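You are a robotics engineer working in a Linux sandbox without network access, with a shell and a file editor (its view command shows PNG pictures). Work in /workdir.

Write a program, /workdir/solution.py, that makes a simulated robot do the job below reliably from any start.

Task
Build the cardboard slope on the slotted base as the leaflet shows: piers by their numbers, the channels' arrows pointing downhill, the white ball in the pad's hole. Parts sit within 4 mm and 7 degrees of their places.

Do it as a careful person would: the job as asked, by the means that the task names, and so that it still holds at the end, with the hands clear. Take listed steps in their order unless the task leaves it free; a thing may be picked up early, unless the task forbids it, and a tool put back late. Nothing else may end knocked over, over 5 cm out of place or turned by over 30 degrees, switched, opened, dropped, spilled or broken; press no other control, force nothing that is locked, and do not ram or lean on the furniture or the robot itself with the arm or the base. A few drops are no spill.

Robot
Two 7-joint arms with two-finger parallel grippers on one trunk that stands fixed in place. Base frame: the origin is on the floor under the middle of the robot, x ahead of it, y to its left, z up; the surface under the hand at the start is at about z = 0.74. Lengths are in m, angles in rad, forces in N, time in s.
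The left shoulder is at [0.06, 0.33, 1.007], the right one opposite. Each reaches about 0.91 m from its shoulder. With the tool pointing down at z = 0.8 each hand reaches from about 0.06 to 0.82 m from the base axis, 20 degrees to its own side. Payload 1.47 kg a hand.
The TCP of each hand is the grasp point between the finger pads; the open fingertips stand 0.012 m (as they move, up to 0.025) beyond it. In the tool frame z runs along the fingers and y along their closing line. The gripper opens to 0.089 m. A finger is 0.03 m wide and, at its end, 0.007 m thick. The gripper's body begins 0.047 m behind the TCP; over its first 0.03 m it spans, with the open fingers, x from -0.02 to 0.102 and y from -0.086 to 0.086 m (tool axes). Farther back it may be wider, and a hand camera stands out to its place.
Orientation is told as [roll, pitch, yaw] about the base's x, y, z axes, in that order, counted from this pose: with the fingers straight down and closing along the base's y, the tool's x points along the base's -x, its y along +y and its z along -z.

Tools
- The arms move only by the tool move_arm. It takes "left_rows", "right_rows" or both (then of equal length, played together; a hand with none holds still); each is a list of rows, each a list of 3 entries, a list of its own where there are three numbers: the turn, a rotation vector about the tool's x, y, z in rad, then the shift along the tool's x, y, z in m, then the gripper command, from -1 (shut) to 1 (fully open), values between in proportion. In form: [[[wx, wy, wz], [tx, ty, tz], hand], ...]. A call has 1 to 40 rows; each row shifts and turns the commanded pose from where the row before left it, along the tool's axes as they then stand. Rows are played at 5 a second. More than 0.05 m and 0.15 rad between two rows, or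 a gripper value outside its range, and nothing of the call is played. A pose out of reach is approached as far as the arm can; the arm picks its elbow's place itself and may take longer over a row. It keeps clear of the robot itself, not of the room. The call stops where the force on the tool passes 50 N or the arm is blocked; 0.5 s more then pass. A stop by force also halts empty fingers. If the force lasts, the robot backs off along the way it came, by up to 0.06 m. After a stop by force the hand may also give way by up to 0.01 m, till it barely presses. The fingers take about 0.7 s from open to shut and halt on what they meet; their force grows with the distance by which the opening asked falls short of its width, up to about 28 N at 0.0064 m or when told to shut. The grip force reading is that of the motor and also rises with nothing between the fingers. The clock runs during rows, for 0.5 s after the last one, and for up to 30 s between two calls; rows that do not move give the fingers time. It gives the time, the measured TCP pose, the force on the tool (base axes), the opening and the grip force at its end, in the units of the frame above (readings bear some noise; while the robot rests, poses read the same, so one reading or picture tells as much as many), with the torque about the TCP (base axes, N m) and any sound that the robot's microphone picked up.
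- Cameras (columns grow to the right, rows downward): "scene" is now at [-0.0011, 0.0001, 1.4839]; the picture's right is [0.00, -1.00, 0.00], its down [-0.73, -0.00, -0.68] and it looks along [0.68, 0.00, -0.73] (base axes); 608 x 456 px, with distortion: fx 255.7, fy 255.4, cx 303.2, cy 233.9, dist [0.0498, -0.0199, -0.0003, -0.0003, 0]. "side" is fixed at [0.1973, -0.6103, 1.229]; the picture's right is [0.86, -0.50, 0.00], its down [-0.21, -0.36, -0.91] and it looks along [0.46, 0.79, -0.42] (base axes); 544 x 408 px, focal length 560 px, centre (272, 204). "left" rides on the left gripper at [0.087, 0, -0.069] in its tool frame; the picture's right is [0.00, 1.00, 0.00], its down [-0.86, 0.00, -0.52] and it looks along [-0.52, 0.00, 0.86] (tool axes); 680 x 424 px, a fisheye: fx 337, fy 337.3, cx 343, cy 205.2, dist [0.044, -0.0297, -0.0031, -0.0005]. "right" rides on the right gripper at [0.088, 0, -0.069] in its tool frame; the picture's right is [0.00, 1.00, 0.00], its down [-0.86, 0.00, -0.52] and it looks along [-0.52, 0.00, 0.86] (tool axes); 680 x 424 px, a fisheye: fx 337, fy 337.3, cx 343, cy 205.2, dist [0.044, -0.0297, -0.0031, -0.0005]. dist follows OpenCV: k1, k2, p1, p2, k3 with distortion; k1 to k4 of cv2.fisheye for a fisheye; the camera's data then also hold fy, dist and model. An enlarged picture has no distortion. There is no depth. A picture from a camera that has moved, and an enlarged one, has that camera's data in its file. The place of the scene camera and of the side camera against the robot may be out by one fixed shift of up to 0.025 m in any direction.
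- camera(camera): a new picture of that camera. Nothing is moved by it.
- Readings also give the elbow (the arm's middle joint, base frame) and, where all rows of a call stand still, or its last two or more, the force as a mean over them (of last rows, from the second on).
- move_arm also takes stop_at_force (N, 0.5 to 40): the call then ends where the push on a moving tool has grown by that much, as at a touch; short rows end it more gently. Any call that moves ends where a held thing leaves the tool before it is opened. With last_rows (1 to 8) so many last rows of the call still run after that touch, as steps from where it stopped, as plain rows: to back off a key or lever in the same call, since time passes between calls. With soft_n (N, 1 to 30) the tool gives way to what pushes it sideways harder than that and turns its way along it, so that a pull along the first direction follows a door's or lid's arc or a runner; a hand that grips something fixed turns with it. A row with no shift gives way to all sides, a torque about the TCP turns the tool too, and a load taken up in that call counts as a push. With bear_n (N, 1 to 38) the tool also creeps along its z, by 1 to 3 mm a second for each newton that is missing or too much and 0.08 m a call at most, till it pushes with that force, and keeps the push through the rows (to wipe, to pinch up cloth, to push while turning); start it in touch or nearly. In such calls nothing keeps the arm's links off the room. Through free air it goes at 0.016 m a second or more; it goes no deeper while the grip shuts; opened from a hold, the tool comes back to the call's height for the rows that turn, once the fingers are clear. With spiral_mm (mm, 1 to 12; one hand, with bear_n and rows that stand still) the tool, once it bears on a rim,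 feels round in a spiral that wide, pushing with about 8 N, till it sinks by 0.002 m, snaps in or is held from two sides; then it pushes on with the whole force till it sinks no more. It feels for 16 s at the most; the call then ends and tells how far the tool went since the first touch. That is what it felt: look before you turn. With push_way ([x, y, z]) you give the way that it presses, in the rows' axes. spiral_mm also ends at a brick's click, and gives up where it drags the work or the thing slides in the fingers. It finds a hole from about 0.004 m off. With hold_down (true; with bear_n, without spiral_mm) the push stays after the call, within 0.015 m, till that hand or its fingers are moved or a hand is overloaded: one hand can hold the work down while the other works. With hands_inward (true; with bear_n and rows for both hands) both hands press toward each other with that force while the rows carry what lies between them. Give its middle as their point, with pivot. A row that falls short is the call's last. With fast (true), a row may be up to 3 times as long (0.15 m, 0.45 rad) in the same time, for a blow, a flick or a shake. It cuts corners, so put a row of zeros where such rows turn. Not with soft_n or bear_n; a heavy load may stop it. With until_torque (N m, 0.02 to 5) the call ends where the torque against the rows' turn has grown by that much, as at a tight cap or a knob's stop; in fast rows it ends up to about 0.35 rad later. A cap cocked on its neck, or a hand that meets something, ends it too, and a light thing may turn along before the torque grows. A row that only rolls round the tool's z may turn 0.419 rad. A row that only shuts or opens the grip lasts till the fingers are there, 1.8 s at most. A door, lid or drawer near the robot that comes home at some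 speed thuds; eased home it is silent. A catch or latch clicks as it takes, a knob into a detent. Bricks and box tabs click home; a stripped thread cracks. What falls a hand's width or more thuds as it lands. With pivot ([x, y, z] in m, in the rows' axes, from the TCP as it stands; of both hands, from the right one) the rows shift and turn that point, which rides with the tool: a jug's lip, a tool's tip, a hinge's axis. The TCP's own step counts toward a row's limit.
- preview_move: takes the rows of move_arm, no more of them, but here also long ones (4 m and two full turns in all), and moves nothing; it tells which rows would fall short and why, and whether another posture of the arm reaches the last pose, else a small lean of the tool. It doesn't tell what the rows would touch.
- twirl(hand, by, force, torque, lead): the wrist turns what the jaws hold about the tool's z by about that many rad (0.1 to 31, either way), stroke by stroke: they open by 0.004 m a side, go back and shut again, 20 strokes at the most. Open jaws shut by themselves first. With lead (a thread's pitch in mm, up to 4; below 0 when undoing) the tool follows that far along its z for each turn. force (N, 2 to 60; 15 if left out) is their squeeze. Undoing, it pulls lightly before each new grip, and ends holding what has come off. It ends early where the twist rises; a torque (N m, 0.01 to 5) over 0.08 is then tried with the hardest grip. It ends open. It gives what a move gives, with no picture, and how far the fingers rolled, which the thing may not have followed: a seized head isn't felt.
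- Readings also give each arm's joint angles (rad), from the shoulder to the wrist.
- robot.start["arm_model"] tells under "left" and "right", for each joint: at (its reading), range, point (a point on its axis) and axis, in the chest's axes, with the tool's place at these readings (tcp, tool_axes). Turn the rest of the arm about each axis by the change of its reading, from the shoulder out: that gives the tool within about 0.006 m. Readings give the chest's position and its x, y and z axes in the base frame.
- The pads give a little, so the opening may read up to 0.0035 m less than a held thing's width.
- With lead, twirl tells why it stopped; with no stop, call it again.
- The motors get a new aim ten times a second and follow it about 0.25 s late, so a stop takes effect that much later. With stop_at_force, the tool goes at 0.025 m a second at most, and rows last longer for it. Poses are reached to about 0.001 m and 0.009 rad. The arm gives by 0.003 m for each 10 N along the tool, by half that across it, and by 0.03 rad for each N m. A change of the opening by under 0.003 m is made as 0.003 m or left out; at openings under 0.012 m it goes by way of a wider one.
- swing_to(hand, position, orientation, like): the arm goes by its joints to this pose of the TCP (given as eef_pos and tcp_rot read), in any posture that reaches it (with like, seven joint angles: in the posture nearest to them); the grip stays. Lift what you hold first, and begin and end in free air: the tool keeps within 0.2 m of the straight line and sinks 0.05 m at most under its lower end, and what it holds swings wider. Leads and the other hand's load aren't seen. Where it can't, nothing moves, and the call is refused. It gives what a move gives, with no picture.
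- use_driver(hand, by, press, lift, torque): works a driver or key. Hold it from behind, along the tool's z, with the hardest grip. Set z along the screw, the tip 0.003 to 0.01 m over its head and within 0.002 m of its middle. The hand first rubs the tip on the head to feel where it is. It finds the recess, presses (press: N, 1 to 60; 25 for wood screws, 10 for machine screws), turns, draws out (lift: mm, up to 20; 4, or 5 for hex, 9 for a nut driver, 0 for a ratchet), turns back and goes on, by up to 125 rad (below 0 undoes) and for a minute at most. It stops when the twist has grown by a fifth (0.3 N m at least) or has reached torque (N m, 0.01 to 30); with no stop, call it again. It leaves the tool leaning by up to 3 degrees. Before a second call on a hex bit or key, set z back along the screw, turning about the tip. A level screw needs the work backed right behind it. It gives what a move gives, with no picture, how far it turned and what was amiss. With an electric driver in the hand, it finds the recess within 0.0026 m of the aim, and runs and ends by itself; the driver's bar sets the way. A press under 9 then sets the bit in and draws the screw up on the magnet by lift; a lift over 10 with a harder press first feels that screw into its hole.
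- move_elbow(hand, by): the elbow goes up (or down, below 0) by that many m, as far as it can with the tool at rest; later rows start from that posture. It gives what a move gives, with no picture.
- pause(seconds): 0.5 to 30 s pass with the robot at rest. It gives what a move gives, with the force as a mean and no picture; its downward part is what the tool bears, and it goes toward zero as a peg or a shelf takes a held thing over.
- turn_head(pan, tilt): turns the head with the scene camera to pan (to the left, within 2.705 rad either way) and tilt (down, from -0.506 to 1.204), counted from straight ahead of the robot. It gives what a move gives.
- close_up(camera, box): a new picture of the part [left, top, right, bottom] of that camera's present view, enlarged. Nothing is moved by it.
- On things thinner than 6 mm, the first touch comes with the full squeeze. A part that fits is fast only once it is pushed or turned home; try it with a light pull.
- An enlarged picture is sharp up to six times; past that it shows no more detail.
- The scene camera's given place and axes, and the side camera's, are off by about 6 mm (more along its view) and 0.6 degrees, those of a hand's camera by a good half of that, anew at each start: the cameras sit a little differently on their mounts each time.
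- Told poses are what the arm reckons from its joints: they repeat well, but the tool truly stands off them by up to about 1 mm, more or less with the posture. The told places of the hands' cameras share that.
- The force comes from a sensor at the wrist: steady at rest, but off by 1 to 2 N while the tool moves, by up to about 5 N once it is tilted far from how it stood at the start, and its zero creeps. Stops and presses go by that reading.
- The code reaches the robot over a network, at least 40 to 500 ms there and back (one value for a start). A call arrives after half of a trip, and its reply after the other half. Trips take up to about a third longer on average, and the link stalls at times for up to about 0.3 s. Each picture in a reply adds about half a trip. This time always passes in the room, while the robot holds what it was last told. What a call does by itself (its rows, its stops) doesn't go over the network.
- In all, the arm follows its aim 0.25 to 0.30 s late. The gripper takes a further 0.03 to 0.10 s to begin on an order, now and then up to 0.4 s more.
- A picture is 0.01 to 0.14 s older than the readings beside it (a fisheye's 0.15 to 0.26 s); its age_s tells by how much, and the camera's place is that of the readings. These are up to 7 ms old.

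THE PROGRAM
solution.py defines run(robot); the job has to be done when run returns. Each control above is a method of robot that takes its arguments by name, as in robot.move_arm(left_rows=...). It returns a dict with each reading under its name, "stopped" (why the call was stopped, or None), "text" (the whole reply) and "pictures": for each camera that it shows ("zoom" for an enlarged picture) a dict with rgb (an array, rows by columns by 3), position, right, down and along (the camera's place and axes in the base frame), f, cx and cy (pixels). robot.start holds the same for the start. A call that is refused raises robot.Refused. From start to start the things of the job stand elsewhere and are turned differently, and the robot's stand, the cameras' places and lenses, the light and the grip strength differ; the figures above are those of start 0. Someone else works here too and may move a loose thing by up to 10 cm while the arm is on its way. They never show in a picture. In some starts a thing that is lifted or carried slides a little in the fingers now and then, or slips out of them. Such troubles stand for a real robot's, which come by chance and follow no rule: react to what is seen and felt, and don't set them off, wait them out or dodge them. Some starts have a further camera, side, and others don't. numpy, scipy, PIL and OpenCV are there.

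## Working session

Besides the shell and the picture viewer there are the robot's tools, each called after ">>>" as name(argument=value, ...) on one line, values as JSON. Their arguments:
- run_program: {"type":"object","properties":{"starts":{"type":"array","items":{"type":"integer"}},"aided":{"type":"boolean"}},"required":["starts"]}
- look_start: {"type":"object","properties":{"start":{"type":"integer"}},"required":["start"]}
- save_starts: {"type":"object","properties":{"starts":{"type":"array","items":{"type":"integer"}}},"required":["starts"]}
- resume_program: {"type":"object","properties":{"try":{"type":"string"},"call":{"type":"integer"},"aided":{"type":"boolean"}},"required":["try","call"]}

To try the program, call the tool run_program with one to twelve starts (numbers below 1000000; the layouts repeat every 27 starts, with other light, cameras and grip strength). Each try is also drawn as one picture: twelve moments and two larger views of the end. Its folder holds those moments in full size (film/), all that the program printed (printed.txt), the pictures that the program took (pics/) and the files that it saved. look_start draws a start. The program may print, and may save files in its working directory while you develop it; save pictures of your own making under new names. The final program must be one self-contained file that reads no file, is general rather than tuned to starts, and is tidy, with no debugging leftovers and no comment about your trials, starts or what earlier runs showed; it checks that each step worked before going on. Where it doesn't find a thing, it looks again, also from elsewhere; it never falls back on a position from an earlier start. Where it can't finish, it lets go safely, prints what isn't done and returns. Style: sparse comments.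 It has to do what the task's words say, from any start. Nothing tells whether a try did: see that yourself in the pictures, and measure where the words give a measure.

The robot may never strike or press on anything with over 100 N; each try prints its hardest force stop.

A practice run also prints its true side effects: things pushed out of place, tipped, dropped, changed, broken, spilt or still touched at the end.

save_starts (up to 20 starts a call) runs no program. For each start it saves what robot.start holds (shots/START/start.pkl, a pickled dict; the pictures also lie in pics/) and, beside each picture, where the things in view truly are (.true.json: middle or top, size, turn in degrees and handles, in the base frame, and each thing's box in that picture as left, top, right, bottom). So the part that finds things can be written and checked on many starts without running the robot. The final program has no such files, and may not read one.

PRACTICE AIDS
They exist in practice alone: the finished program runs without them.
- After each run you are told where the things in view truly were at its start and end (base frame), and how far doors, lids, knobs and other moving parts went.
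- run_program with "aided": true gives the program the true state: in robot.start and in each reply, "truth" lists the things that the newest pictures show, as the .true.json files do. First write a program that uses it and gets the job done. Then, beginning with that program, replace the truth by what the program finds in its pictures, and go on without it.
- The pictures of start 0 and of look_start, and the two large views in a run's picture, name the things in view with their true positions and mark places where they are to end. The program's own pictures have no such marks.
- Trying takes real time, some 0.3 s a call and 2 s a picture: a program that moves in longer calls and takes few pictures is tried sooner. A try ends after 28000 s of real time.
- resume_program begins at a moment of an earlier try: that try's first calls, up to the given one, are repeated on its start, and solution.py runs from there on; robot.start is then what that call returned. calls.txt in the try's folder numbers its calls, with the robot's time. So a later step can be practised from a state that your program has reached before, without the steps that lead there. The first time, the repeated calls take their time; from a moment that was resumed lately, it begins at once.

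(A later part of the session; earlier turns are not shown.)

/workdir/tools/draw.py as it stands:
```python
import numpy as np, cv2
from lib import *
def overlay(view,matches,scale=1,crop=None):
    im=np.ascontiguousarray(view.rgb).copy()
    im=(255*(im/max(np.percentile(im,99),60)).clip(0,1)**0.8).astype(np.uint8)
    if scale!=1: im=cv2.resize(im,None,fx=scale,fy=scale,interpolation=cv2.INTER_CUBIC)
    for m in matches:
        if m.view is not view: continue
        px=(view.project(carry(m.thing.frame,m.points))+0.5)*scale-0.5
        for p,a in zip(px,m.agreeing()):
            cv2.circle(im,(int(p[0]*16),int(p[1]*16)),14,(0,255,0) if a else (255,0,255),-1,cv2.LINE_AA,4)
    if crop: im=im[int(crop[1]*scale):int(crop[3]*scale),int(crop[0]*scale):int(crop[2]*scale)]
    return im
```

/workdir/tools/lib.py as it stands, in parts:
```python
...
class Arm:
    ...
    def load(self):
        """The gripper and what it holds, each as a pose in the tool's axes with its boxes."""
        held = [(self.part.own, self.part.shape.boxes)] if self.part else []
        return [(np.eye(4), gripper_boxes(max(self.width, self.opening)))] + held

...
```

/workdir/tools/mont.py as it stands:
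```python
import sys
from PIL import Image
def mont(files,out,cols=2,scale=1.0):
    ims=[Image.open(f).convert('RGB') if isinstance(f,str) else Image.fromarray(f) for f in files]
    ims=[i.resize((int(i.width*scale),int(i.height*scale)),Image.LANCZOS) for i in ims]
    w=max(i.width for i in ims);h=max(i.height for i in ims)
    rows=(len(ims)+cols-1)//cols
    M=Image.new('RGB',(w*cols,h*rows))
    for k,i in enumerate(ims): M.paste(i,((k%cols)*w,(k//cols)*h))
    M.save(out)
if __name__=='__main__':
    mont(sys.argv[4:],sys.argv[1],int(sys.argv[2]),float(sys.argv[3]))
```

>>> run_program(starts=[14,15,16,17,18,19,20,21,22,23,24,25], aided=true)

```text
start 14: the program ran to its end; ended at 429 s after 242 calls; force stops 0; side effects: none; picture: runs/024_start14/film.png
truly, at the start (base frame, m): card pier middle [0.655, 0.157, 0.798], turned -86.0 degrees; card pier middle [0.647, 0.277, 0.79], turned -86.0 degrees; card pier middle [0.658, 0.118, 0.776], turned -86.0 degrees; card pier middle [0.65, 0.237, 0.769], turned -86.0 degrees; card backstop middle [0.653, 0.197, 0.776], turned -86.0 degrees; card channel middle [0.653, -0.085, 0.749], turned 113.0 degrees; card channel middle [0.751, -0.157, 0.749], turned -92.0 degrees; target pad middle [0.492, -0.192, 0.748], turned -13.0 degrees; white ball middle [0.654, -0.349, 0.749], turned -35.0 degrees; pier holder middle [0.653, 0.197, 0.749], turned -86.0 degrees; metal spacer middle [0.576, -0.448, 0.76], turned -90.0 degrees; orange ball middle [0.532, -0.472, 0.755], turned 90.0 degrees; ball rest middle [0.724, -0.315, 0.745], turned -90.0 degrees; metal spacer middle [0.624, -0.448, 0.76], turned -90.0 degrees; metal spacer middle [0.576, -0.496, 0.76], turned -90.0 degrees
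truly, at the end (base frame, m): card pier middle [0.559, 0.15, 0.798], turned -90.0 degrees; card pier middle [0.559, 0.04, 0.79], turned -90.0 degrees; card pier middle [0.559, -0.01, 0.776], turned -91.0 degrees; card pier middle [0.559, -0.12, 0.769], turned -90.0 degrees; card backstop middle [0.56, -0.203, 0.776], turned -90.0 degrees; card channel middle [0.56, 0.094, 0.836], turned -90.0 degrees; card channel middle [0.559, -0.065, 0.793], turned -90.0 degrees; target pad middle [0.56, -0.167, 0.766], turned -90.0 degrees; white ball middle [0.56, -0.167, 0.781], turned -22.0 degrees; metal spacer middle [0.576, -0.448, 0.76], turned -90.0 degrees; metal spacer middle [0.624, -0.448, 0.76], turned -90.0 degrees; orange ball middle [0.532, -0.472, 0.755], turned 90.0 degrees; metal spacer middle [0.576, -0.496, 0.76], turned -90.0 degrees; metal spacer middle [0.624, -0.496, 0.76], turned -90.0 degrees; orange ball middle [0.532, -0.52, 0.755], turned 90.0 degrees; metal spacer middle [0.576, -0.544, 0.76], turned -90.0 degrees
The slope is built.

start 15: the program ran to its end; ended at 497 s after 260 calls; force stops 0; side effects: none; picture: runs/024_start15/film.png
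truly, at the start (base frame, m): card pier middle [0.668, 0.265, 0.798], turned -76.0 degrees; card pier middle [0.638, 0.382, 0.79], turned -76.0 degrees; card pier middle [0.678, 0.227, 0.776], turned -76.0 degrees; card pier middle [0.648, 0.343, 0.769], turned -76.0 degrees; card backstop middle [0.658, 0.304, 0.776], turned -76.0 degrees; card channel middle [0.625, -0.12, 0.749], turned -116.0 degrees; card channel middle [0.726, -0.045, 0.749], turned -77.0 degrees; target pad middle [0.507, -0.166, 0.748], turned -63.0 degrees; white ball middle [0.801, -0.202, 0.749], turned -117.0 degrees; metal spacer middle [0.576, -0.348, 0.76], turned -90.0 degrees; orange ball middle [0.532, -0.372, 0.755], turned 90.0 degrees; metal spacer middle [0.624, -0.348, 0.76], turned -90.0 degrees; metal spacer middle [0.576, -0.396, 0.76], turned -90.0 degrees; orange ball middle [0.532, -0.42, 0.755], turned 90.0 degrees; metal spacer middle [0.624, -0.396, 0.76], turned -90.0 degrees; ball rest middle [0.724, -0.215, 0.745], turned -90.0 degrees
truly, at the end (base frame, m): card pier middle [0.559, 0.25, 0.798], turned -90.0 degrees; card pier middle [0.559, 0.14, 0.79], turned -90.0 degrees; card pier middle [0.559, 0.089, 0.776], turned -90.0 degrees; card pier middle [0.56, -0.021, 0.769], turned -90.0 degrees; card backstop middle [0.559, -0.105, 0.776], turned -90.0 degrees; card channel middle [0.559, 0.033, 0.793], turned -90.0 degrees; card channel middle [0.559, 0.193, 0.836], turned -90.0 degrees; target pad middle [0.558, -0.068, 0.766], turned -90.0 degrees; white ball middle [0.558, -0.068, 0.781], turned 171.0 degrees; metal spacer middle [0.576, -0.348, 0.76], turned -90.0 degrees; metal spacer middle [0.624, -0.348, 0.76], turned -90.0 degrees; orange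 ball middle [0.532, -0.372, 0.755], turned 90.0 degrees; metal spacer middle [0.576, -0.396, 0.76], turned -90.0 degrees; metal spacer middle [0.624, -0.396, 0.76], turned -90.0 degrees; orange ball middle [0.532, -0.42, 0.755], turned 90.0 degrees; metal spacer middle [0.576, -0.444, 0.76], turned -90.0 degrees
Trying again: the upper channel slipped from the fingers
The slope is built.

start 16: the program ran to its end; ended at 436 s after 235 calls; force stops 0; side effects: none; picture: runs/024_start16/film.png
truly, at the start (base frame, m): card pier middle [0.652, 0.235, 0.798], turned -71.0 degrees; card pier middle [0.613, 0.348, 0.79], turned -71.0 degrees; card pier middle [0.665, 0.197, 0.776], turned -71.0 degrees; card pier middle [0.626, 0.31, 0.769], turned -71.0 degrees; card backstop middle [0.639, 0.273, 0.776], turned -71.0 degrees; card channel middle [0.658, -0.07, 0.749], turned -87.0 degrees; card channel middle [0.729, -0.092, 0.749], turned -89.0 degrees; target pad middle [0.513, -0.247, 0.748], turned 170.0 degrees; white ball middle [0.802, -0.24, 0.749], turned -48.0 degrees; pier holder middle [0.639, 0.273, 0.749], turned -71.0 degrees
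truly, at the end (base frame, m): card pier middle [0.559, 0.2, 0.798], turned -90.0 degrees; card pier middle [0.559, 0.09, 0.79], turned -90.0 degrees; card pier middle [0.559, 0.04, 0.776], turned -90.0 degrees; card pier middle [0.559, -0.07, 0.769], turned -90.0 degrees; card backstop middle [0.559, -0.155, 0.776], turned -90.0 degrees; card channel middle [0.559, 0.144, 0.836], turned -90.0 degrees; card channel middle [0.559, -0.017, 0.793], turned -90.0 degrees; target pad middle [0.558, -0.118, 0.766], turned -180.0 degrees; white ball middle [0.558, -0.118, 0.781], turned -140.0 degrees; metal spacer middle [0.576, -0.398, 0.76], turned -90.0 degrees; metal spacer middle [0.624, -0.398, 0.76], turned -90.0 degrees; orange ball middle [0.532, -0.422, 0.755], turned 90.0 degrees; metal spacer middle [0.576, -0.446, 0.76], turned -90.0 degrees; metal spacer middle [0.624, -0.446, 0.76], turned -90.0 degrees; orange ball middle [0.532, -0.47, 0.755], turned 90.0 degrees; metal spacer middle [0.576, -0.494, 0.76], turned -90.0 degrees
The slope is built.

start 17: the program ran to its end; ended at 407 s after 233 calls; force stops 0; side effects: none; picture: runs/024_start17/film.png
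truly, at the start (base frame, m): card pier middle [0.692, 0.19, 0.798], turned -104.0 degrees; card pier middle [0.722, 0.307, 0.79], turned -104.0 degrees; card pier middle [0.682, 0.152, 0.776], turned -104.0 degrees; card pier middle [0.712, 0.268, 0.769], turned -104.0 degrees; card backstop middle [0.702, 0.229, 0.776], turned -104.0 degrees; card channel middle [0.656, -0.026, 0.749], turned 93.0 degrees; card channel middle [0.724, -0.032, 0.749], turned 89.0 degrees; target pad middle [0.535, -0.253, 0.748], turned -76.0 degrees; white ball middle [0.713, -0.167, 0.749], turned 82.0 degrees; pier holder middle [0.702, 0.229, 0.749], turned -104.0 degrees
truly, at the end (base frame, m): card pier middle [0.559, 0.2, 0.798], turned -90.0 degrees; card pier middle [0.559, 0.09, 0.79], turned -90.0 degrees; card pier middle [0.559, 0.04, 0.776], turned -90.0 degrees; card pier middle [0.559, -0.07, 0.769], turned -90.0 degrees; card backstop middle [0.559, -0.155, 0.776], turned -90.0 degrees; card channel middle [0.559, 0.143, 0.836], turned -90.0 degrees; card channel middle [0.559, -0.017, 0.793], turned -90.0 degrees; target pad middle [0.559, -0.118, 0.766], turned -90.0 degrees; white ball middle [0.559, -0.118, 0.781], turned 62.0 degrees; metal spacer middle [0.576, -0.398, 0.76], turned -90.0 degrees; metal spacer middle [0.624, -0.398, 0.76], turned -90.0 degrees; orange ball middle [0.532, -0.422, 0.755], turned 90.0 degrees; metal spacer middle [0.576, -0.446, 0.76], turned -90.0 degrees; metal spacer middle [0.624, -0.446, 0.76], turned -90.0 degrees; orange ball middle [0.532, -0.47, 0.755], turned 90.0 degrees; metal spacer middle [0.576, -0.494, 0.76], turned -90.0 degrees
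The slope is built.

start 18: the program ran to its end; ended at 401 s after 241 calls; force stops 0; side effects: none; picture: runs/024_start18/film.png
truly, at the start (base frame, m): card pier middle [0.675, 0.15, 0.798], turned -94.0 degrees; card pier middle [0.683, 0.27, 0.79], turned -94.0 degrees; card pier middle [0.672, 0.11, 0.776], turned -94.0 degrees; card pier middle [0.68, 0.23, 0.769], turned -94.0 degrees; card backstop middle [0.678, 0.19, 0.776], turned -94.0 degrees; card channel middle [0.655, -0.044, 0.749], turned -88.0 degrees; card channel middle [0.718, -0.071, 0.749], turned -87.0 degrees; target pad middle [0.578, -0.189, 0.748], turned -103.0 degrees; white ball middle [0.847, -0.16, 0.749], turned -52.0 degrees; metal spacer middle [0.576, -0.348, 0.76], turned -90.0 degrees; orange ball middle [0.532, -0.372, 0.755], turned 90.0 degrees; metal spacer middle [0.624, -0.348, 0.76], turned -90.0 degrees; metal spacer middle [0.576, -0.396, 0.76], turned -90.0 degrees; orange ball middle [0.532, -0.42, 0.755], turned 90.0 degrees; pier holder middle [0.678, 0.19, 0.749], turned -94.0 degrees; metal spacer middle [0.624, -0.396, 0.76], turned -90.0 degrees
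truly, at the end (base frame, m): card pier middle [0.559, 0.25, 0.798], turned -90.0 degrees; card pier middle [0.559, 0.14, 0.79], turned -90.0 degrees; card pier middle [0.559, 0.09, 0.776], turned -90.0 degrees; card pier middle [0.559, -0.02, 0.769], turned -90.0 degrees; card backstop middle [0.559, -0.105, 0.776], turned -90.0 degrees; card channel middle [0.559, 0.035, 0.793], turned -90.0 degrees; card channel middle [0.559, 0.194, 0.836], turned -90.0 degrees; target pad middle [0.56, -0.067, 0.766], turned -90.0 degrees; white ball middle [0.56, -0.067, 0.781], turned -157.0 degrees; metal spacer middle [0.576, -0.348, 0.76], turned -90.0 degrees; metal spacer middle [0.624, -0.348, 0.76], turned -90.0 degrees; orange ball middle [0.532, -0.372, 0.755], turned 90.0 degrees; metal spacer middle [0.576, -0.396, 0.76], turned -90.0 degrees; metal spacer middle [0.624, -0.396, 0.76], turned -90.0 degrees; orange ball middle [0.532, -0.42, 0.755], turned 90.0 degrees; metal spacer middle [0.576, -0.444, 0.76], turned -90.0 degrees
The slope is built.

start 19: the program ran to its end; ended at 468 s after 241 calls; force stops 0; side effects: none; picture: runs/024_start19/film.png
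truly, at the start (base frame, m): card pier middle [0.682, 0.163, 0.798], turned -95.0 degrees; card pier middle [0.692, 0.282, 0.79], turned -95.0 degrees; card pier middle [0.679, 0.123, 0.776], turned -95.0 degrees; card pier middle [0.689, 0.242, 0.769], turned -95.0 degrees; card backstop middle [0.685, 0.202, 0.776], turned -95.0 degrees; card channel middle [0.616, -0.043, 0.749], turned 82.0 degrees; card channel middle [0.7, -0.024, 0.749], turned -98.0 degrees; target pad middle [0.481, -0.212, 0.748], turned -25.0 degrees; white ball middle [0.806, -0.104, 0.749], turned -100.0 degrees; orange ball middle [0.532, -0.322, 0.755], turned 90.0 degrees; metal spacer middle [0.576, -0.298, 0.76], turned -90.0 degrees; pier holder middle [0.685, 0.202, 0.749], turned -95.0 degrees; orange ball middle [0.532, -0.37, 0.755], turned 90.0 degrees; metal spacer middle [0.576, -0.346, 0.76], turned -90.0 degrees; metal spacer middle [0.624, -0.298, 0.76], turned -90.0 degrees
truly, at the end (base frame, m): card pier middle [0.559, 0.3, 0.798], turned -90.0 degrees; card pier middle [0.559, 0.19, 0.79], turned -90.0 degrees; card pier middle [0.559, 0.14, 0.776], turned -90.0 degrees; card pier middle [0.559, 0.03, 0.769], turned -90.0 degrees; card backstop middle [0.559, -0.055, 0.776], turned -90.0 degrees; card channel middle [0.559, 0.245, 0.836], turned -90.0 degrees; card channel middle [0.559, 0.084, 0.793], turned -90.0 degrees; target pad middle [0.559, -0.017, 0.766], turned 0.0 degrees; white ball middle [0.559, -0.017, 0.781], turned -180.0 degrees; metal spacer middle [0.576, -0.298, 0.76], turned -90.0 degrees; metal spacer middle [0.624, -0.298, 0.76], turned -90.0 degrees; orange ball middle [0.532, -0.322, 0.755], turned 90.0 degrees; metal spacer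 middle [0.576, -0.346, 0.76], turned -90.0 degrees; metal spacer middle [0.624, -0.346, 0.76], turned -90.0 degrees; orange ball middle [0.532, -0.37, 0.755], turned 90.0 degrees; metal spacer middle [0.576, -0.394, 0.76], turned -90.0 degrees
The slope is built.

start 20: the program ran to its end; ended at 515 s after 280 calls; force stops 0; side effects: none; picture: runs/024_start20/film.png
truly, at the start (base frame, m): card pier middle [0.713, 0.142, 0.798], turned -88.0 degrees; card pier middle [0.709, 0.262, 0.79], turned -88.0 degrees; card pier middle [0.714, 0.102, 0.776], turned -88.0 degrees; card pier middle [0.71, 0.222, 0.769], turned -88.0 degrees; card backstop middle [0.712, 0.182, 0.776], turned -88.0 degrees; card channel middle [0.709, -0.196, 0.749], turned -101.0 degrees; card channel middle [0.781, -0.125, 0.749], turned -89.0 degrees; target pad middle [0.567, -0.367, 0.748], turned -96.0 degrees; white ball middle [0.629, -0.289, 0.749], turned 162.0 degrees; pier holder middle [0.712, 0.182, 0.749], turned -88.0 degrees; metal spacer middle [0.626, -0.448, 0.76], turned -90.0 degrees; orange ball middle [0.582, -0.472, 0.755], turned 90.0 degrees
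truly, at the end (base frame, m): card pier middle [0.608, 0.149, 0.798], turned -90.0 degrees; card pier middle [0.609, 0.039, 0.79], turned -90.0 degrees; card pier middle [0.609, -0.01, 0.776], turned -90.0 degrees; card pier middle [0.609, -0.12, 0.769], turned -90.0 degrees; card backstop middle [0.61, -0.204, 0.776], turned -90.0 degrees; card channel middle [0.609, -0.065, 0.793], turned -90.0 degrees; card channel middle [0.609, 0.091, 0.836], turned -90.0 degrees; target pad middle [0.61, -0.167, 0.766], turned -90.0 degrees; white ball middle [0.61, -0.167, 0.781], turned 137.0 degrees; metal spacer middle [0.626, -0.448, 0.76], turned -90.0 degrees; orange ball middle [0.582, -0.472, 0.755], turned 90.0 degrees; metal spacer middle [0.626, -0.496, 0.76], turned -90.0 degrees; metal spacer middle [0.674, -0.448, 0.76], turned -90.0 degrees; orange ball middle [0.582, -0.52, 0.755], turned 90.0 degrees; metal spacer middle [0.674, -0.496, 0.76], turned -90.0 degrees; metal spacer middle [0.626, -0.544, 0.76], turned -90.0 degrees
Trying again: the upper channel isn't where it was
The slope is built.

start 21: the program ran to its end; ended at 442 s after 240 calls; force stops 0; side effects: none; picture: runs/024_start21/film.png
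truly, at the start (base frame, m): card pier middle [0.686, 0.031, 0.798], turned -103.0 degrees; card pier middle [0.714, 0.148, 0.79], turned -103.0 degrees; card pier middle [0.677, -0.008, 0.776], turned -103.0 degrees; card pier middle [0.704, 0.109, 0.769], turned -103.0 degrees; card backstop middle [0.695, 0.07, 0.776], turned -103.0 degrees; card channel middle [0.658, -0.219, 0.749], turned -75.0 degrees; card channel middle [0.743, -0.214, 0.749], turned -77.0 degrees; target pad middle [0.601, -0.387, 0.748], turned -131.0 degrees; white ball middle [0.864, -0.337, 0.749], turned 109.0 degrees; pier holder middle [0.695, 0.07, 0.749], turned -103.0 degrees; metal spacer middle [0.576, -0.498, 0.76], turned -90.0 degrees
truly, at the end (base frame, m): card pier middle [0.559, 0.1, 0.798], turned -90.0 degrees; card pier middle [0.559, -0.01, 0.79], turned -90.0 degrees; card pier middle [0.559, -0.06, 0.776], turned -90.0 degrees; card pier middle [0.559, -0.17, 0.769], turned -90.0 degrees; card backstop middle [0.559, -0.255, 0.776], turned -90.0 degrees; card channel middle [0.559, 0.045, 0.836], turned -90.0 degrees; card channel middle [0.559, -0.117, 0.793], turned -90.0 degrees; target pad middle [0.558, -0.218, 0.766], turned -90.0 degrees; white ball middle [0.558, -0.218, 0.781], turned 17.0 degrees; metal spacer middle [0.576, -0.498, 0.76], turned -90.0 degrees; metal spacer middle [0.624, -0.498, 0.76], turned -90.0 degrees; orange ball middle [0.532, -0.522, 0.755], turned 90.0 degrees; metal spacer middle [0.576, -0.546, 0.76], turned -90.0 degrees; metal spacer middle [0.624, -0.546, 0.76], turned -90.0 degrees; orange ball middle [0.532, -0.57, 0.755], turned 90.0 degrees; metal spacer middle [0.576, -0.594, 0.76], turned -90.0 degrees
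The slope is built.

start 22: the program ran to its end; ended at 466 s after 234 calls; force stops 0; side effects: none; picture: runs/024_start22/film.png
truly, at the start (base frame, m): card pier middle [0.7, 0.2, 0.798], turned -81.0 degrees; card pier middle [0.681, 0.318, 0.79], turned -81.0 degrees; card pier middle [0.706, 0.16, 0.776], turned -81.0 degrees; card pier middle [0.687, 0.279, 0.769], turned -81.0 degrees; card backstop middle [0.694, 0.239, 0.776], turned -81.0 degrees; card channel middle [0.65, -0.008, 0.749], turned 77.0 degrees; card channel middle [0.721, -0.13, 0.749], turned -92.0 degrees; target pad middle [0.514, -0.216, 0.748], turned -83.0 degrees; white ball middle [0.833, -0.27, 0.749], turned -70.0 degrees; metal spacer middle [0.576, -0.398, 0.76], turned -90.0 degrees; orange ball middle [0.532, -0.422, 0.755], turned 90.0 degrees; metal spacer middle [0.624, -0.398, 0.76], turned -90.0 degrees; ball rest middle [0.724, -0.265, 0.745], turned -90.0 degrees; metal spacer middle [0.576, -0.446, 0.76], turned -90.0 degrees; orange ball middle [0.532, -0.47, 0.755], turned 90.0 degrees; metal spacer middle [0.624, -0.446, 0.76], turned -90.0 degrees
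truly, at the end (base frame, m): card pier middle [0.559, 0.2, 0.798], turned -90.0 degrees; card pier middle [0.559, 0.09, 0.79], turned -90.0 degrees; card pier middle [0.559, 0.039, 0.776], turned -90.0 degrees; card pier middle [0.559, -0.07, 0.769], turned -90.0 degrees; card backstop middle [0.559, -0.155, 0.776], turned -90.0 degrees; card channel middle [0.559, 0.144, 0.836], turned -90.0 degrees; card channel middle [0.56, -0.017, 0.793], turned -90.0 degrees; target pad middle [0.558, -0.118, 0.766], turned 0.0 degrees; white ball middle [0.558, -0.118, 0.781], turned -146.0 degrees; metal spacer middle [0.576, -0.398, 0.76], turned -90.0 degrees; metal spacer middle [0.624, -0.398, 0.76], turned -90.0 degrees; orange ball middle [0.532, -0.422, 0.755], turned 90.0 degrees; metal spacer middle [0.576, -0.446, 0.76], turned -90.0 degrees; metal spacer middle [0.624, -0.446, 0.76], turned -90.0 degrees; orange ball middle [0.532, -0.47, 0.755], turned 90.0 degrees; metal spacer middle [0.576, -0.494, 0.76], turned -90.0 degrees
The slope is built.

start 23: the program ran to its end; ended at 427 s after 233 calls; force stops 0; side effects: none; picture: runs/024_start23/film.png
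truly, at the start (base frame, m): card pier middle [0.652, 0.098, 0.798], turned -90.0 degrees; card pier middle [0.653, 0.218, 0.79], turned -90.0 degrees; card pier middle [0.652, 0.058, 0.776], turned -90.0 degrees; card pier middle [0.653, 0.178, 0.769], turned -90.0 degrees; card backstop middle [0.653, 0.138, 0.776], turned -90.0 degrees; card channel middle [0.647, -0.063, 0.749], turned 67.0 degrees; card channel middle [0.729, -0.12, 0.749], turned -91.0 degrees; target pad middle [0.618, -0.305, 0.748], turned -11.0 degrees; white ball middle [0.863, -0.235, 0.749], turned -43.0 degrees; orange ball middle [0.532, -0.422, 0.755], turned 90.0 degrees; metal spacer middle [0.576, -0.398, 0.76], turned -90.0 degrees; metal spacer middle [0.624, -0.398, 0.76], turned -90.0 degrees; metal spacer middle [0.576, -0.446, 0.76], turned -90.0 degrees; orange ball middle [0.532, -0.47, 0.755], turned 90.0 degrees; pier holder middle [0.653, 0.138, 0.749], turned -90.0 degrees; metal spacer middle [0.624, -0.446, 0.76], turned -90.0 degrees
truly, at the end (base frame, m): card pier middle [0.558, 0.2, 0.798], turned -90.0 degrees; card pier middle [0.559, 0.09, 0.79], turned -90.0 degrees; card pier middle [0.559, 0.04, 0.776], turned -91.0 degrees; card pier middle [0.559, -0.07, 0.769], turned -90.0 degrees; card backstop middle [0.559, -0.155, 0.776], turned -90.0 degrees; card channel middle [0.559, 0.144, 0.836], turned -90.0 degrees; card channel middle [0.559, -0.015, 0.793], turned -90.0 degrees; target pad middle [0.558, -0.117, 0.766], turned 0.0 degrees; white ball middle [0.558, -0.117, 0.781], turned -124.0 degrees; metal spacer middle [0.576, -0.398, 0.76], turned -90.0 degrees; metal spacer middle [0.624, -0.398, 0.76], turned -90.0 degrees; orange ball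 middle [0.532, -0.422, 0.755], turned 90.0 degrees; metal spacer middle [0.576, -0.446, 0.76], turned -90.0 degrees; metal spacer middle [0.624, -0.446, 0.76], turned -90.0 degrees; orange ball middle [0.532, -0.47, 0.755], turned 90.0 degrees; metal spacer middle [0.576, -0.494, 0.76], turned -90.0 degrees
The slope is built.

start 24: the program ran to its end; ended at 524 s after 248 calls; force stops 0; side effects: none; picture: runs/024_start24/film.png
truly, at the start (base frame, m): card pier middle [0.665, 0.09, 0.798], turned -112.0 degrees; card pier middle [0.71, 0.201, 0.79], turned -112.0 degrees; card pier middle [0.65, 0.052, 0.776], turned -112.0 degrees; card pier middle [0.695, 0.164, 0.769], turned -112.0 degrees; card backstop middle [0.68, 0.127, 0.776], turned -112.0 degrees; card channel middle [0.64, -0.144, 0.749], turned -96.0 degrees; card channel middle [0.726, -0.138, 0.749], turned -99.0 degrees; target pad middle [0.519, -0.244, 0.748], turned -151.0 degrees; orange ball middle [0.532, -0.47, 0.755], turned 90.0 degrees; metal spacer middle [0.576, -0.542, 0.76], turned -90.0 degrees; metal spacer middle [0.576, -0.494, 0.76], turned -90.0 degrees; tower base middle [0.569, -0.745, 0.851], turned -90.0 degrees; orange ball middle [0.532, -0.422, 0.755], turned 90.0 degrees; metal spacer middle [0.576, -0.446, 0.76], turned -90.0 degrees; metal spacer middle [0.624, -0.542, 0.76], turned -90.0 degrees; peg board middle [0.579, -0.47, 0.749], turned -90.0 degrees
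truly, at the end (base frame, m): card pier middle [0.559, 0.2, 0.798], turned -90.0 degrees; card pier middle [0.559, 0.09, 0.79], turned -90.0 degrees; card pier middle [0.559, 0.04, 0.776], turned -90.0 degrees; card pier middle [0.559, -0.07, 0.769], turned -90.0 degrees; card backstop middle [0.559, -0.155, 0.776], turned -90.0 degrees; card channel middle [0.559, 0.144, 0.836], turned -90.0 degrees; card channel middle [0.559, -0.017, 0.793], turned -90.0 degrees; target pad middle [0.559, -0.118, 0.766], turned -180.0 degrees; white ball middle [0.559, -0.118, 0.781], turned -8.0 degrees; metal spacer middle [0.576, -0.398, 0.76], turned -90.0 degrees; metal spacer middle [0.624, -0.398, 0.76], turned -90.0 degrees; orange ball middle [0.532, -0.422, 0.755], turned 90.0 degrees; metal spacer middle [0.576, -0.446, 0.76], turned -90.0 degrees; metal spacer middle [0.624, -0.446, 0.76], turned -90.0 degrees; orange ball middle [0.532, -0.47, 0.755], turned 90.0 degrees; metal spacer middle [0.576, -0.494, 0.76], turned -90.0 degrees
Trying again: the upper channel isn't where it was
The slope is built.

start 25: the program ran to its end; ended at 426 s after 235 calls; force stops 0; side effects: none; picture: runs/024_start25/film.png
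truly, at the start (base frame, m): card pier middle [0.672, 0.272, 0.798], turned -81.0 degrees; card pier middle [0.654, 0.391, 0.79], turned -81.0 degrees; card pier middle [0.678, 0.233, 0.776], turned -81.0 degrees; card pier middle [0.66, 0.351, 0.769], turned -81.0 degrees; card backstop middle [0.666, 0.312, 0.776], turned -81.0 degrees; card channel middle [0.626, 0.039, 0.749], turned 89.0 degrees; card channel middle [0.684, 0.067, 0.749], turned -85.0 degrees; target pad middle [0.612, -0.175, 0.748], turned -6.0 degrees; white ball middle [0.784, -0.104, 0.749], turned -8.0 degrees; metal spacer middle [0.576, -0.298, 0.76], turned -90.0 degrees; orange ball middle [0.532, -0.322, 0.755], turned 90.0 degrees; metal spacer middle [0.624, -0.298, 0.76], turned -90.0 degrees; metal spacer middle [0.576, -0.346, 0.76], turned -90.0 degrees; orange ball middle [0.532, -0.37, 0.755], turned 90.0 degrees; metal spacer middle [0.624, -0.346, 0.76], turned -90.0 degrees; peg board middle [0.579, -0.37, 0.749], turned -90.0 degrees
truly, at the end (base frame, m): card pier middle [0.559, 0.3, 0.798], turned -90.0 degrees; card pier middle [0.559, 0.19, 0.79], turned -90.0 degrees; card pier middle [0.559, 0.14, 0.776], turned -90.0 degrees; card pier middle [0.559, 0.03, 0.769], turned -90.0 degrees; card backstop middle [0.559, -0.055, 0.776], turned -90.0 degrees; card channel middle [0.558, 0.243, 0.836], turned -90.0 degrees; card channel middle [0.56, 0.084, 0.793], turned -90.0 degrees; target pad middle [0.559, -0.018, 0.766], turned -1.0 degrees; white ball middle [0.559, -0.018, 0.781], turned -97.0 degrees; metal spacer middle [0.576, -0.298, 0.76], turned -90.0 degrees; metal spacer middle [0.624, -0.298, 0.76], turned -90.0 degrees; orange ball middle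 [0.532, -0.322, 0.755], turned 90.0 degrees; metal spacer middle [0.576, -0.346, 0.76], turned -90.0 degrees; metal spacer middle [0.624, -0.346, 0.76], turned -90.0 degrees; orange ball middle [0.532, -0.37, 0.755], turned 90.0 degrees; metal spacer middle [0.576, -0.394, 0.76], turned -90.0 degrees
The slope is built.
```

```bash
cd /workdir; python tools/brief.py 024 | grep -v PRINTED | cut -c1-420; awk '/== upper/{f=1} f' runs/024_start20/log.txt | grep -v "view " | sed 's/  */ /g' | cut -c1-190 | grep -A14 "inspect upper" | head -40; grep review runs/024_start20/log.txt | tail -9
```

```text
024_start14: P1:L P2:L P3:L P4:L~ pad:R~ B:L~ lo:R up:R ball:R #238 428s
024_start15: P1:L P2:L P3:L~ P4:L pad:R~ B:L lo:R up:L [#204 slip] up:L ball:R #256 496s
The slope is built.
024_start16: P1:L P2:L P3:L P4:L~ pad:R~ B:L lo:R up:R ball:R #231 434s
024_start17: P1:L P2:L P3:L P4:L pad:R~ B:L~ lo:R up:R ball:R #229 407s
024_start18: P1:L~ P2:L P3:L P4:L~ pad:R B:L lo:R up:R ball:R #237 400s
024_start19: P1:L~ P2:L P3:L P4:L pad:R~ B:L~ lo:R up:L31 ball:R #237 466s
024_start20: P1:L~ P2:L P3:L P4:L~ pad:R~ B:L lo:R up:R25 [#198 gone] up:R25~~~ ball:R #276 514s
The slope is built.
024_start21: P1:L P2:L P3:R~ P4:L pad:R~ B:R~ lo:R up:R ball:R #236 440s
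024_start22: P1:L~ P2:L~ P3:L P4:L pad:R~ B:L lo:R up:R ball:R #230 463s
024_start23: P1:L P2:L P3:L P4:L pad:R~ B:L~ lo:R up:R ball:R #229 426s
024_start24: P1:L P2:L P3:L~ P4:L pad:R B:L~ lo:R up:R [#191 gone] up:R ball:R303 #244 522s
The slope is built.
024_start25: P1:L~ P2:L P3:L P4:L pad:R~ B:L lo:L up:L ball:R #231 424s
 inspect upper channel base 0.98 [ 0. -1.2 -0.1] [ 0. 0. -0.] part 0.88 [-0.7 -0.8 0.9] [-0.3 0.5 0.1] dev [-3.3 -3.2 24. ] [-0. 0.3 0.5] vs truth [-0.5 0.2 0.9]
 #225 390s r [601.9 89.8 872.3] y-91.8 l[ 7.6 -18.3] w32.3/16 F[ 0.8 0. -0.5] e-0.18 J[ 0.8 0.6 -0.2 1.6 0. 0.6 -0.8] {'stop_at_force': 5} 
 inspect upper channel base 0.98 [-0. -1.1 0.3] [0. 0. 0.] part 0.86 [-0.3 -0.1 -0.1] [-0.3 -0. 0.1] dev [-2.1 -0.1 13.6] [-0.3 0.3 -0.1] vs truth [-0.3 0.5 0.9]
 ready [-2.1 -0.1 13.6] [-0.3 0.3 -0.1]
 #227 394s r [602.4 90.7 862.9] y-91.8 l[ 7.9 -18.5] w32.3/17 F[0.9 0. 1.3] e-0.18 J[ 0.8 0.6 -0.2 1.6 0. 0.6 -0.8] {'stop_at_force': 4} stopped in row 16 (right hand): the force on the tool
 down [-1.7 0.5 4.2] [-0.2 0.5 0. ]
 #228 395s r [602.3 90.6 863.4] y-91.7 l[ 7.6 -18.3] w32.3/17 F[ 1.1 0. -0.2] e-0.18 J[ 0.8 0.6 -0.2 1.6 0. 0.6 -0.8] 
 #229 413s r [601.2 91.9 861. ] y-90.8 l[ 8.5 -19.1] w32.8/16 F[2.8 0.1 5.5] e-0.18 J[ 0.8 0.6 -0.2 1.6 -0. 0.6 -0.8] {'bear_n': 7, 'spiral_mm': 3, 'push_way': [-0.13500192457211896, -0.3102
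 TEXT the right tool went since the first touch: [-0.0017, -0.0003, -0.001]
 SPIRAL [-2.9 -0.6 2.2] [0.3 0.8 1.1]
 inspect upper channel base 0.95 [ 0.9 -1. -0.2] [0. 0. 0.1] part 0.84 [-0.2 -0.7 0.9] [-2.2 1.5 0.1] dev [-3.8 -0.9 3.5] [-1.9 2.3 1.2] vs truth [-0.1 -0.3 0.6]
 #231 415s r [599.1 91.4 871.9] y-91.4 l[ 7.4 -18.3] w32.8/17 F[ 1. -0.1 -0.9] e-0.18 J[ 0.8 0.6 -0.2 1.6 -0. 0.6 -0.8] 
 inspect upper channel base 0.98 [ 0.4 -1.2 0. ] [ 0. 0. -0.] part 0.87 [-0.1 0. 0.5] [-0.8 0. -0.1] dev [-3.9 -3.1 14.6] [-3.4 1.4 0.3] vs truth [-0.3 -0.2 0.9]
 #233 417s r [600.8 89.9 870.8] y-91.9 l[ 6.3 -21.5] w32.8/16 F[ 0.8 0. -0.2] e-0.18 J[ 0.9 0.6 -0.2 1.6 -0.1 0.6 -0.8] {'stop_at_force': 5} 
 inspect upper channel base 0.97 [-0.5 -1.6 -0.1] [0. 0. 0.] part 0.88 [-0. -0. -0.4] [ 0.1 -0.2 -0. ] dev [-1.2 0.2 13.9] [-0.1 0.3 -0.1] vs truth [-0.5 -0. 0.7]
 #235 418s r [600.9 91.2 869.8] y-91.9 l[ 6.3 -21.5] w32.8/17 F[ 1. 0.3 -0.4] e-0.18 J[ 0.9 0.6 -0.2 1.6 -0.1 0.6 -0.8] 
 ready [-2.3 0.3 12.7] [-0.1 0.3 -0.1]
 #236 422s r [601.4 92.4 861.9] y-91.9 l[ 6.6 -21.8] w32.3/16 F[0.5 0.4 0.9] e-0.18 J[ 0.9 0.6 -0.2 1.6 -0.1 0.5 -0.8] {'stop_at_force': 4} stopped in row 14 (right hand): the force on the t
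 down [-2.5 0.9 4.8] [ 0.3 0.6 -0. ]
 #237 423s r [601.2 91.1 862.7] y-92.0 l[ 6. -21.7] w32.3/17 F[0.7 0.6 0.2] e-0.18 J[ 0.9 0.6 -0.2 1.6 -0.1 0.5 -0.8] 
 #238 440s r [603.4 90.9 859.6] y-93.1 l[ 6.8 -22. ] w32.3/16 F[-1.1 0.2 6.4] e-0.18 J[ 0.8 0.6 -0.2 1.6 -0.1 0.5 -0.7] {'bear_n': 7, 'spiral_mm': 3, 'push_way': [-0.109712984397336, -0.3654
 TEXT the right tool went since the first touch: [0.0016, -0.0026, -0.0014]
 SPIRAL [-0.8 3. 2.8] [ 0.5 1.3 -1. ]
 inspect upper channel base 0.96 [ 0.4 -1.1 0. ] [ 0. 0. -0.] part 0.87 [-0. -0. 0.7] [-0.4 1.1 0.4] dev [-1.5 2.4 3.2] [ 0.1 2.4 -0.5] vs truth [ 0.3 -0.1 1.3]
 #240 442s r [604. 89.3 872.2] y-92.5 l[ 6.5 -21.9] w32.3/16 F[ 0.7 -0.1 -0.3] e-0.18 J[ 0.8 0.6 -0.2 1.6 -0.1 0.6 -0.7] 
 inspect upper channel base 0.96 [ 1.8 -1. 0.1] [0. 0. 0.] part 0.84 [ 0.2 -0.4 -0.3] [-0. 0. 0.] dev [-2.8 2.6 15.3] [-0.1 1.9 -0.1] vs truth [-0.5 0.1 1.5]
 #242 444s r [601.8 89.5 870.9] y-92.2 l[ 4.7 -21.6] w32.3/16 F[ 1.3 -0.3 -0.5] e-0.18 J[ 0.9 0.6 -0.2 1.6 -0.1 0.6 -0.7] {'stop_at_force': 5} 
 inspect upper channel base 0.97 [ 0.8 -1. -0.1] [ 0. 0. -0.] part 0.88 [-0.3 0.2 -0. ] [ 0.2 -0.2 0.1] dev [-1.4 0.4 14.3] [-0.2 -0.2 -0.1] vs truth [ 0.4 -0.1 1.1]
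 #244 446s r [600.9 90.4 869.7] y-92.2 l[ 4.7 -21.6] w32.3/17 F[ 0.7 0. -0.2] e-0.18 J[ 0.9 0.6 -0.2 1.6 -0.1 0.6 -0.7] 
 ready [-2.1 -0.5 13. ] [-0.2 -0.2 -0.1]
 #245 449s r [602. 90.9 861.8] y-92.0 l[ 5.1 -22. ] w32.3/16 F[1.1 0.1 1.2] e-0.18 J[ 0.9 0.6 -0.2 1.6 -0.1 0.6 -0.7] {'stop_at_force': 4} stopped in row 14 (right hand): the force on the to
 down [-1.7 0.7 5.1] [0.2 0.2 0.2]
 #246 450s r [601.7 89.7 862.4] y-92.0 l[ 5. -21.9] w32.3/16 F[ 1.1 0.4 -0.4] e-0.18 J[ 0.9 0.6 -0.2 1.6 -0.1 0.6 -0.7] 
 #247 467s r [600.9 93.7 857. ] y-92.1 l[ 5. -22.6] w32.3/17 F[ 2. -0.1 7. ] e-0.17 J[ 0.8 0.6 -0.2 1.6 -0.2 0.5 -0.7] {'bear_n': 7, 'spiral_mm': 3, 'push_way': [-0.09361153265754442, -0.370
 TEXT the right tool went since the first touch: [-0.0014, 0.0022, -0.0003]
 SPIRAL [-3.7 -0.2 0. ] [0.8 0.1 0.2]
 inspect upper channel base 0.97 [ 0.1 -0.9 0.5] [0. 0. 0.1] part 0.86 [-0.1 -0. 0.5] [-0.3 -0.1 -0.1] dev [-3.1 0.1 0. ] [ 0.5 0. -0.1] vs truth [-0.2 0.3 0.8]
 #249 470s r [600.9 93.5 857. ] y-92.1 l[ 5. -22.5] w38.5/0 F[ 0.8 -0.1 -0.3] e-0.17 J[ 0.8 0.6 -0.2 1.6 -0.2 0.5 -0.7] 
 #250 471s r [598.6 93.3 886.1] y-92.2 l[ 4.9 -21.8] w38.5/0 F[ 0.8 0.2 -0.5] e-0.18 J[ 0.8 0.6 -0.2 1.6 -0.2 0.6 -0.7] 
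 inspect upper channel base 0.93 [ 1.6 -1.5 -0.9] [0. 0. 0.1] part 0.94 [1.4 0.5 1. ] [ 3. 0.2 -0.1] dev [1.4 0. 1. ] [ 3. 0.2 -0.1] vs truth [-0.8 0.2 -0.3]
  review pad 0.97 [-0.1 -0.3  0. ] [ 0.   0.1 -0.4]
  review lower channel 0.98 [-0.7  0.3 -0.3] [ 1.7 -0.5  0.2]
  review upper channel 0.98 [0.7 0.  0. ] [ 1.  -0.1 -0.1]
  review ball 0.96 [0.3 0.1 0.2] [ 0. -0. -0.]
  review pier 1 0.96 [-1.6 -0.3 -0.4] [ 0.4 -0.7 -1.8]
  review pier 2 0.98 [-0.9 -0.1 -0. ] [0.3 0.4 1.7]
  review pier 3 0.96 [-1.6 -0.  -1. ] [-0.  -0.3 -0.3]
  review pier 4 0.95 [-0.2 -0.1 -0.2] [0.4 0.5 0.3]
  review backstop 0.97 [-0.  0. -0.] [0.2 0.7 0.2]
```

View /workdir/runs/024_start20/film.png

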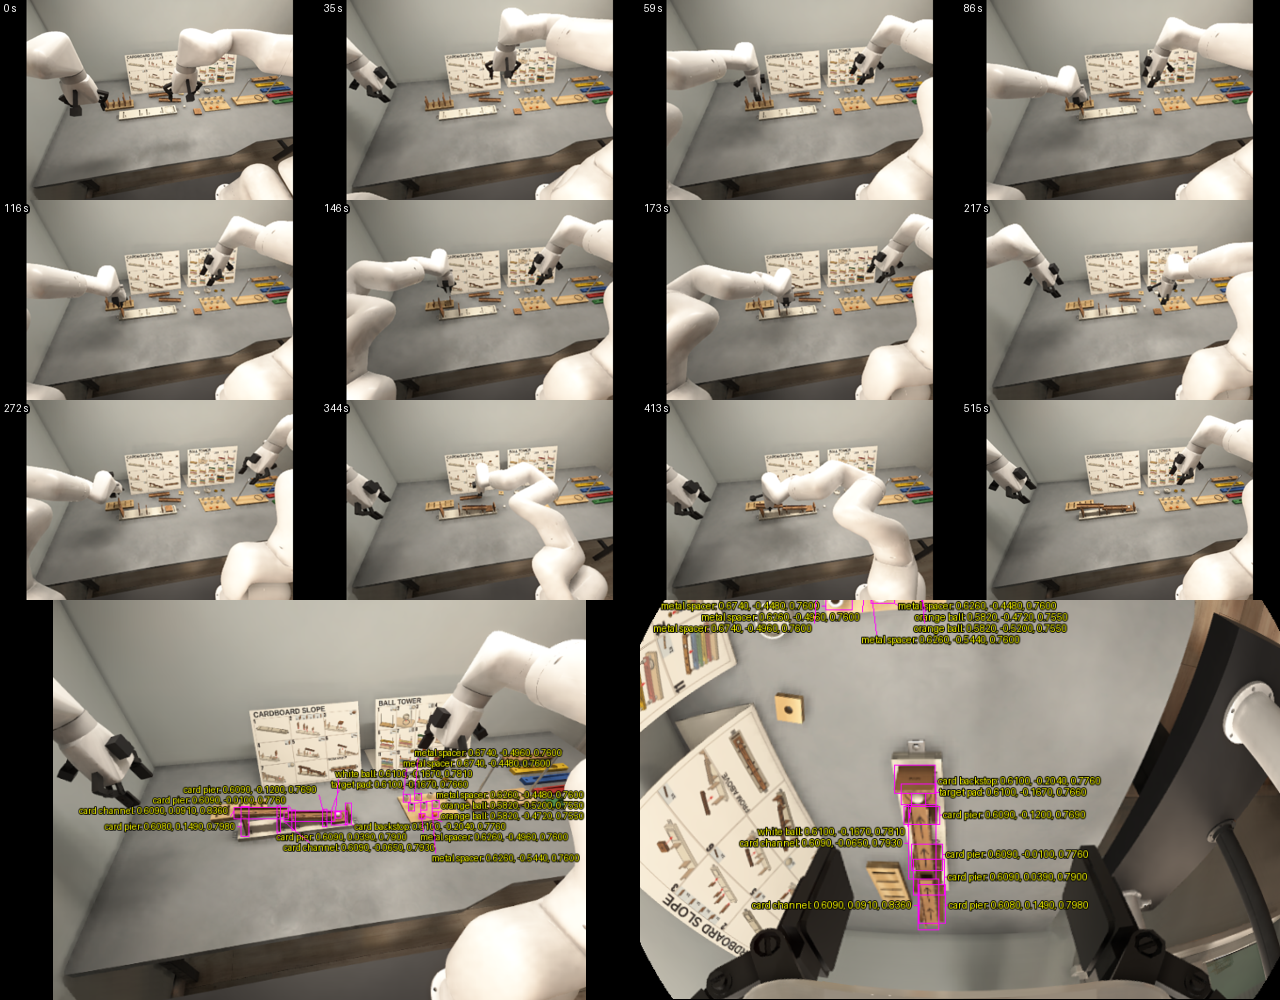

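```bash
cd /workdir; ls start0 start0/pics shots/0 shots/0/pics 2>/dev/null | head -40; python - <<'EOF'
import json,glob
f=sorted(glob.glob('/workdir/shots/0/**/*scene*.true.json',recursive=True)+glob.glob('/workdir/start0/pics/*true*'))
print(f)
d=json.load(open(f[0]))
print(type(d), d.keys() if isinstance(d,dict) else '')
for t in (d if isinstance(d,list) else d.get('things',[]))[:14]: print(str(t)[:330])
print(sorted({t['name'] for t in (d if isinstance(d,list) else d.get('things',[]))}))
EOF
```

```text
shots/0:
pics
start.pkl

shots/0/pics:
000_left.json
000_left.png
000_left.true.json
000_right.json
000_right.png
000_right.true.json
000_scene.json
000_scene.png
000_scene.true.json
000_side.json
000_side.png
000_side.true.json

start0:
pics

start0/pics:
000_left.json
000_left.png
000_right.json
000_right.png
000_scene.json
000_scene.png
000_side.json
000_side.png
['/workdir/shots/0/pics/000_scene.true.json']
<class 'dict'> dict_keys(['time_s', 'things'])
{'name': 'card pier', 'centre': [0.638, 0.217, 0.798], 'size': [0.006, 0.052, 0.104], 'yaw': -92.0, 'tilt': 0, 'foot_top_z': [0.746, 0.85], 'box': [240, 214, 249, 243]}
{'name': 'card pier', 'centre': [0.643, 0.337, 0.79], 'size': [0.006, 0.052, 0.088], 'yaw': -92.0, 'tilt': 0, 'foot_top_z': [0.746, 0.834], 'box': [209, 227, 218, 241]}
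{'name': 'card pier', 'centre': [0.637, 0.177, 0.776], 'size': [0.006, 0.052, 0.061], 'yaw': -92.0, 'tilt': 0, 'foot_top_z': [0.746, 0.807], 'box': [254, 223, 260, 243]}
{'name': 'card pier', 'centre': [0.641, 0.297, 0.769], 'size': [0.006, 0.052, 0.045], 'yaw': -92.0, 'tilt': 0, 'foot_top_z': [0.746, 0.791], 'box': [221, 226, 229, 242]}
{'name': 'card backstop', 'centre': [0.64, 0.257, 0.776], 'size': [0.006, 0.052, 0.06], 'yaw': -92.0, 'tilt': 0, 'foot_top_z': [0.746, 0.806], 'box': [231, 223, 238, 242]}
{'name': 'card channel', 'centre': [0.66, -0.055, 0.749], 'size': [0.17, 0.03, 0.019], 'yaw': -97.0, 'tilt': 0, 'foot_top_z': [0.74, 0.759], 'box': [297, 229, 342, 241]}
{'name': 'card channel', 'centre': [0.736, 0.015, 0.749], 'size': [0.17, 0.03, 0.019], 'yaw': -92.0, 'tilt': 0, 'foot_top_z': [0.74, 0.759], 'box': [279, 217, 322, 225]}
{'name': 'target pad', 'centre': [0.654, -0.199, 0.748], 'size': [0.05, 0.05, 0.016], 'yaw': 31.0, 'tilt': 0, 'foot_top_z': [0.74, 0.756], 'box': [347, 230, 366, 245]}
{'name': 'white ball', 'centre': [0.773, -0.197, 0.749], 'size': [0.019, 0.019, 0.019], 'yaw': -22.0, 'tilt': 0, 'foot_top_z': [0.74, 0.759]}
{'name': 'pier holder', 'centre': [0.64, 0.257, 0.749], 'size': [0.2, 0.072, 0.018], 'yaw': -92.0, 'tilt': 0, 'foot_top_z': [0.74, 0.758], 'box': [207, 229, 265, 246]}
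{'name': 'orange ball', 'centre': [0.532, -0.322, 0.755], 'size': [0.019, 0.019, 0.019], 'yaw': 90.0, 'tilt': 0, 'foot_top_z': [0.745, 0.764], 'box': [394, 259, 400, 265]}
{'name': 'metal spacer', 'centre': [0.576, -0.298, 0.76], 'size': [0.018, 0.018, 0.024], 'yaw': -90.0, 'tilt': 0, 'foot_top_z': [0.748, 0.772], 'box': [384, 248, 391, 255]}
['card backstop', 'card channel', 'card pier', 'metal spacer', 'orange ball', 'pier holder', 'target pad', 'white ball']
```

View /workdir/start0/pics/000_side.png

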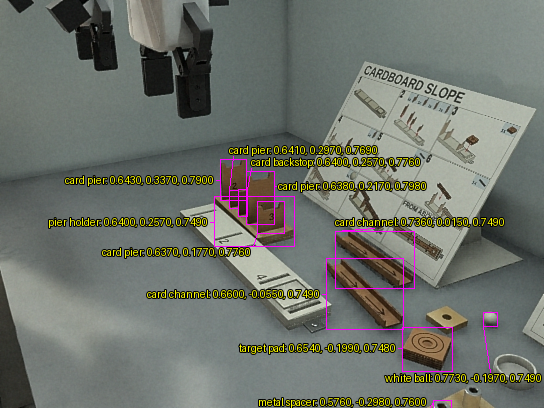

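```bash
cd /workdir; ls runs/024_start20 | grep -v "^[vs][0-9]" | head; cat tools/rv.py | head -30
```

```text
calls.txt
film
film.png
log.txt
o077.pkl
pics
printed.txt
solution.py
import sys,pickle,glob; sys.path.insert(0,'/workdir/tools')
from lib import *
from draw import overlay
from mont import mont
def loadv(run,n,lens=None):
    hand,p,frame,gains,screens=pickle.load(open((glob.glob('/workdir/runs/'+run) or glob.glob('/workdir/runs/'+run+'*'))[0]+'/v%03d.pkl'%n,'rb'))
    p['rgb']=cv2.imdecode(p['rgb'],1)
    if lens is None: lens=Lens(); lens.frame=frame; lens.gains=gains
    v=View(p,lens,screens); v.hand=hand
    return v
def tonepic(v,k,lo,hi): return np.dstack([((v.tones[k]-lo)/(hi-lo)*255).clip(0,255).astype(np.uint8)]*3)
if __name__=='__main__':
    mont([loadv(sys.argv[1],int(n)).rgb for n in sys.argv[4:]],'/workdir/view/a.png',int(sys.argv[2]),float(sys.argv[3]))
```

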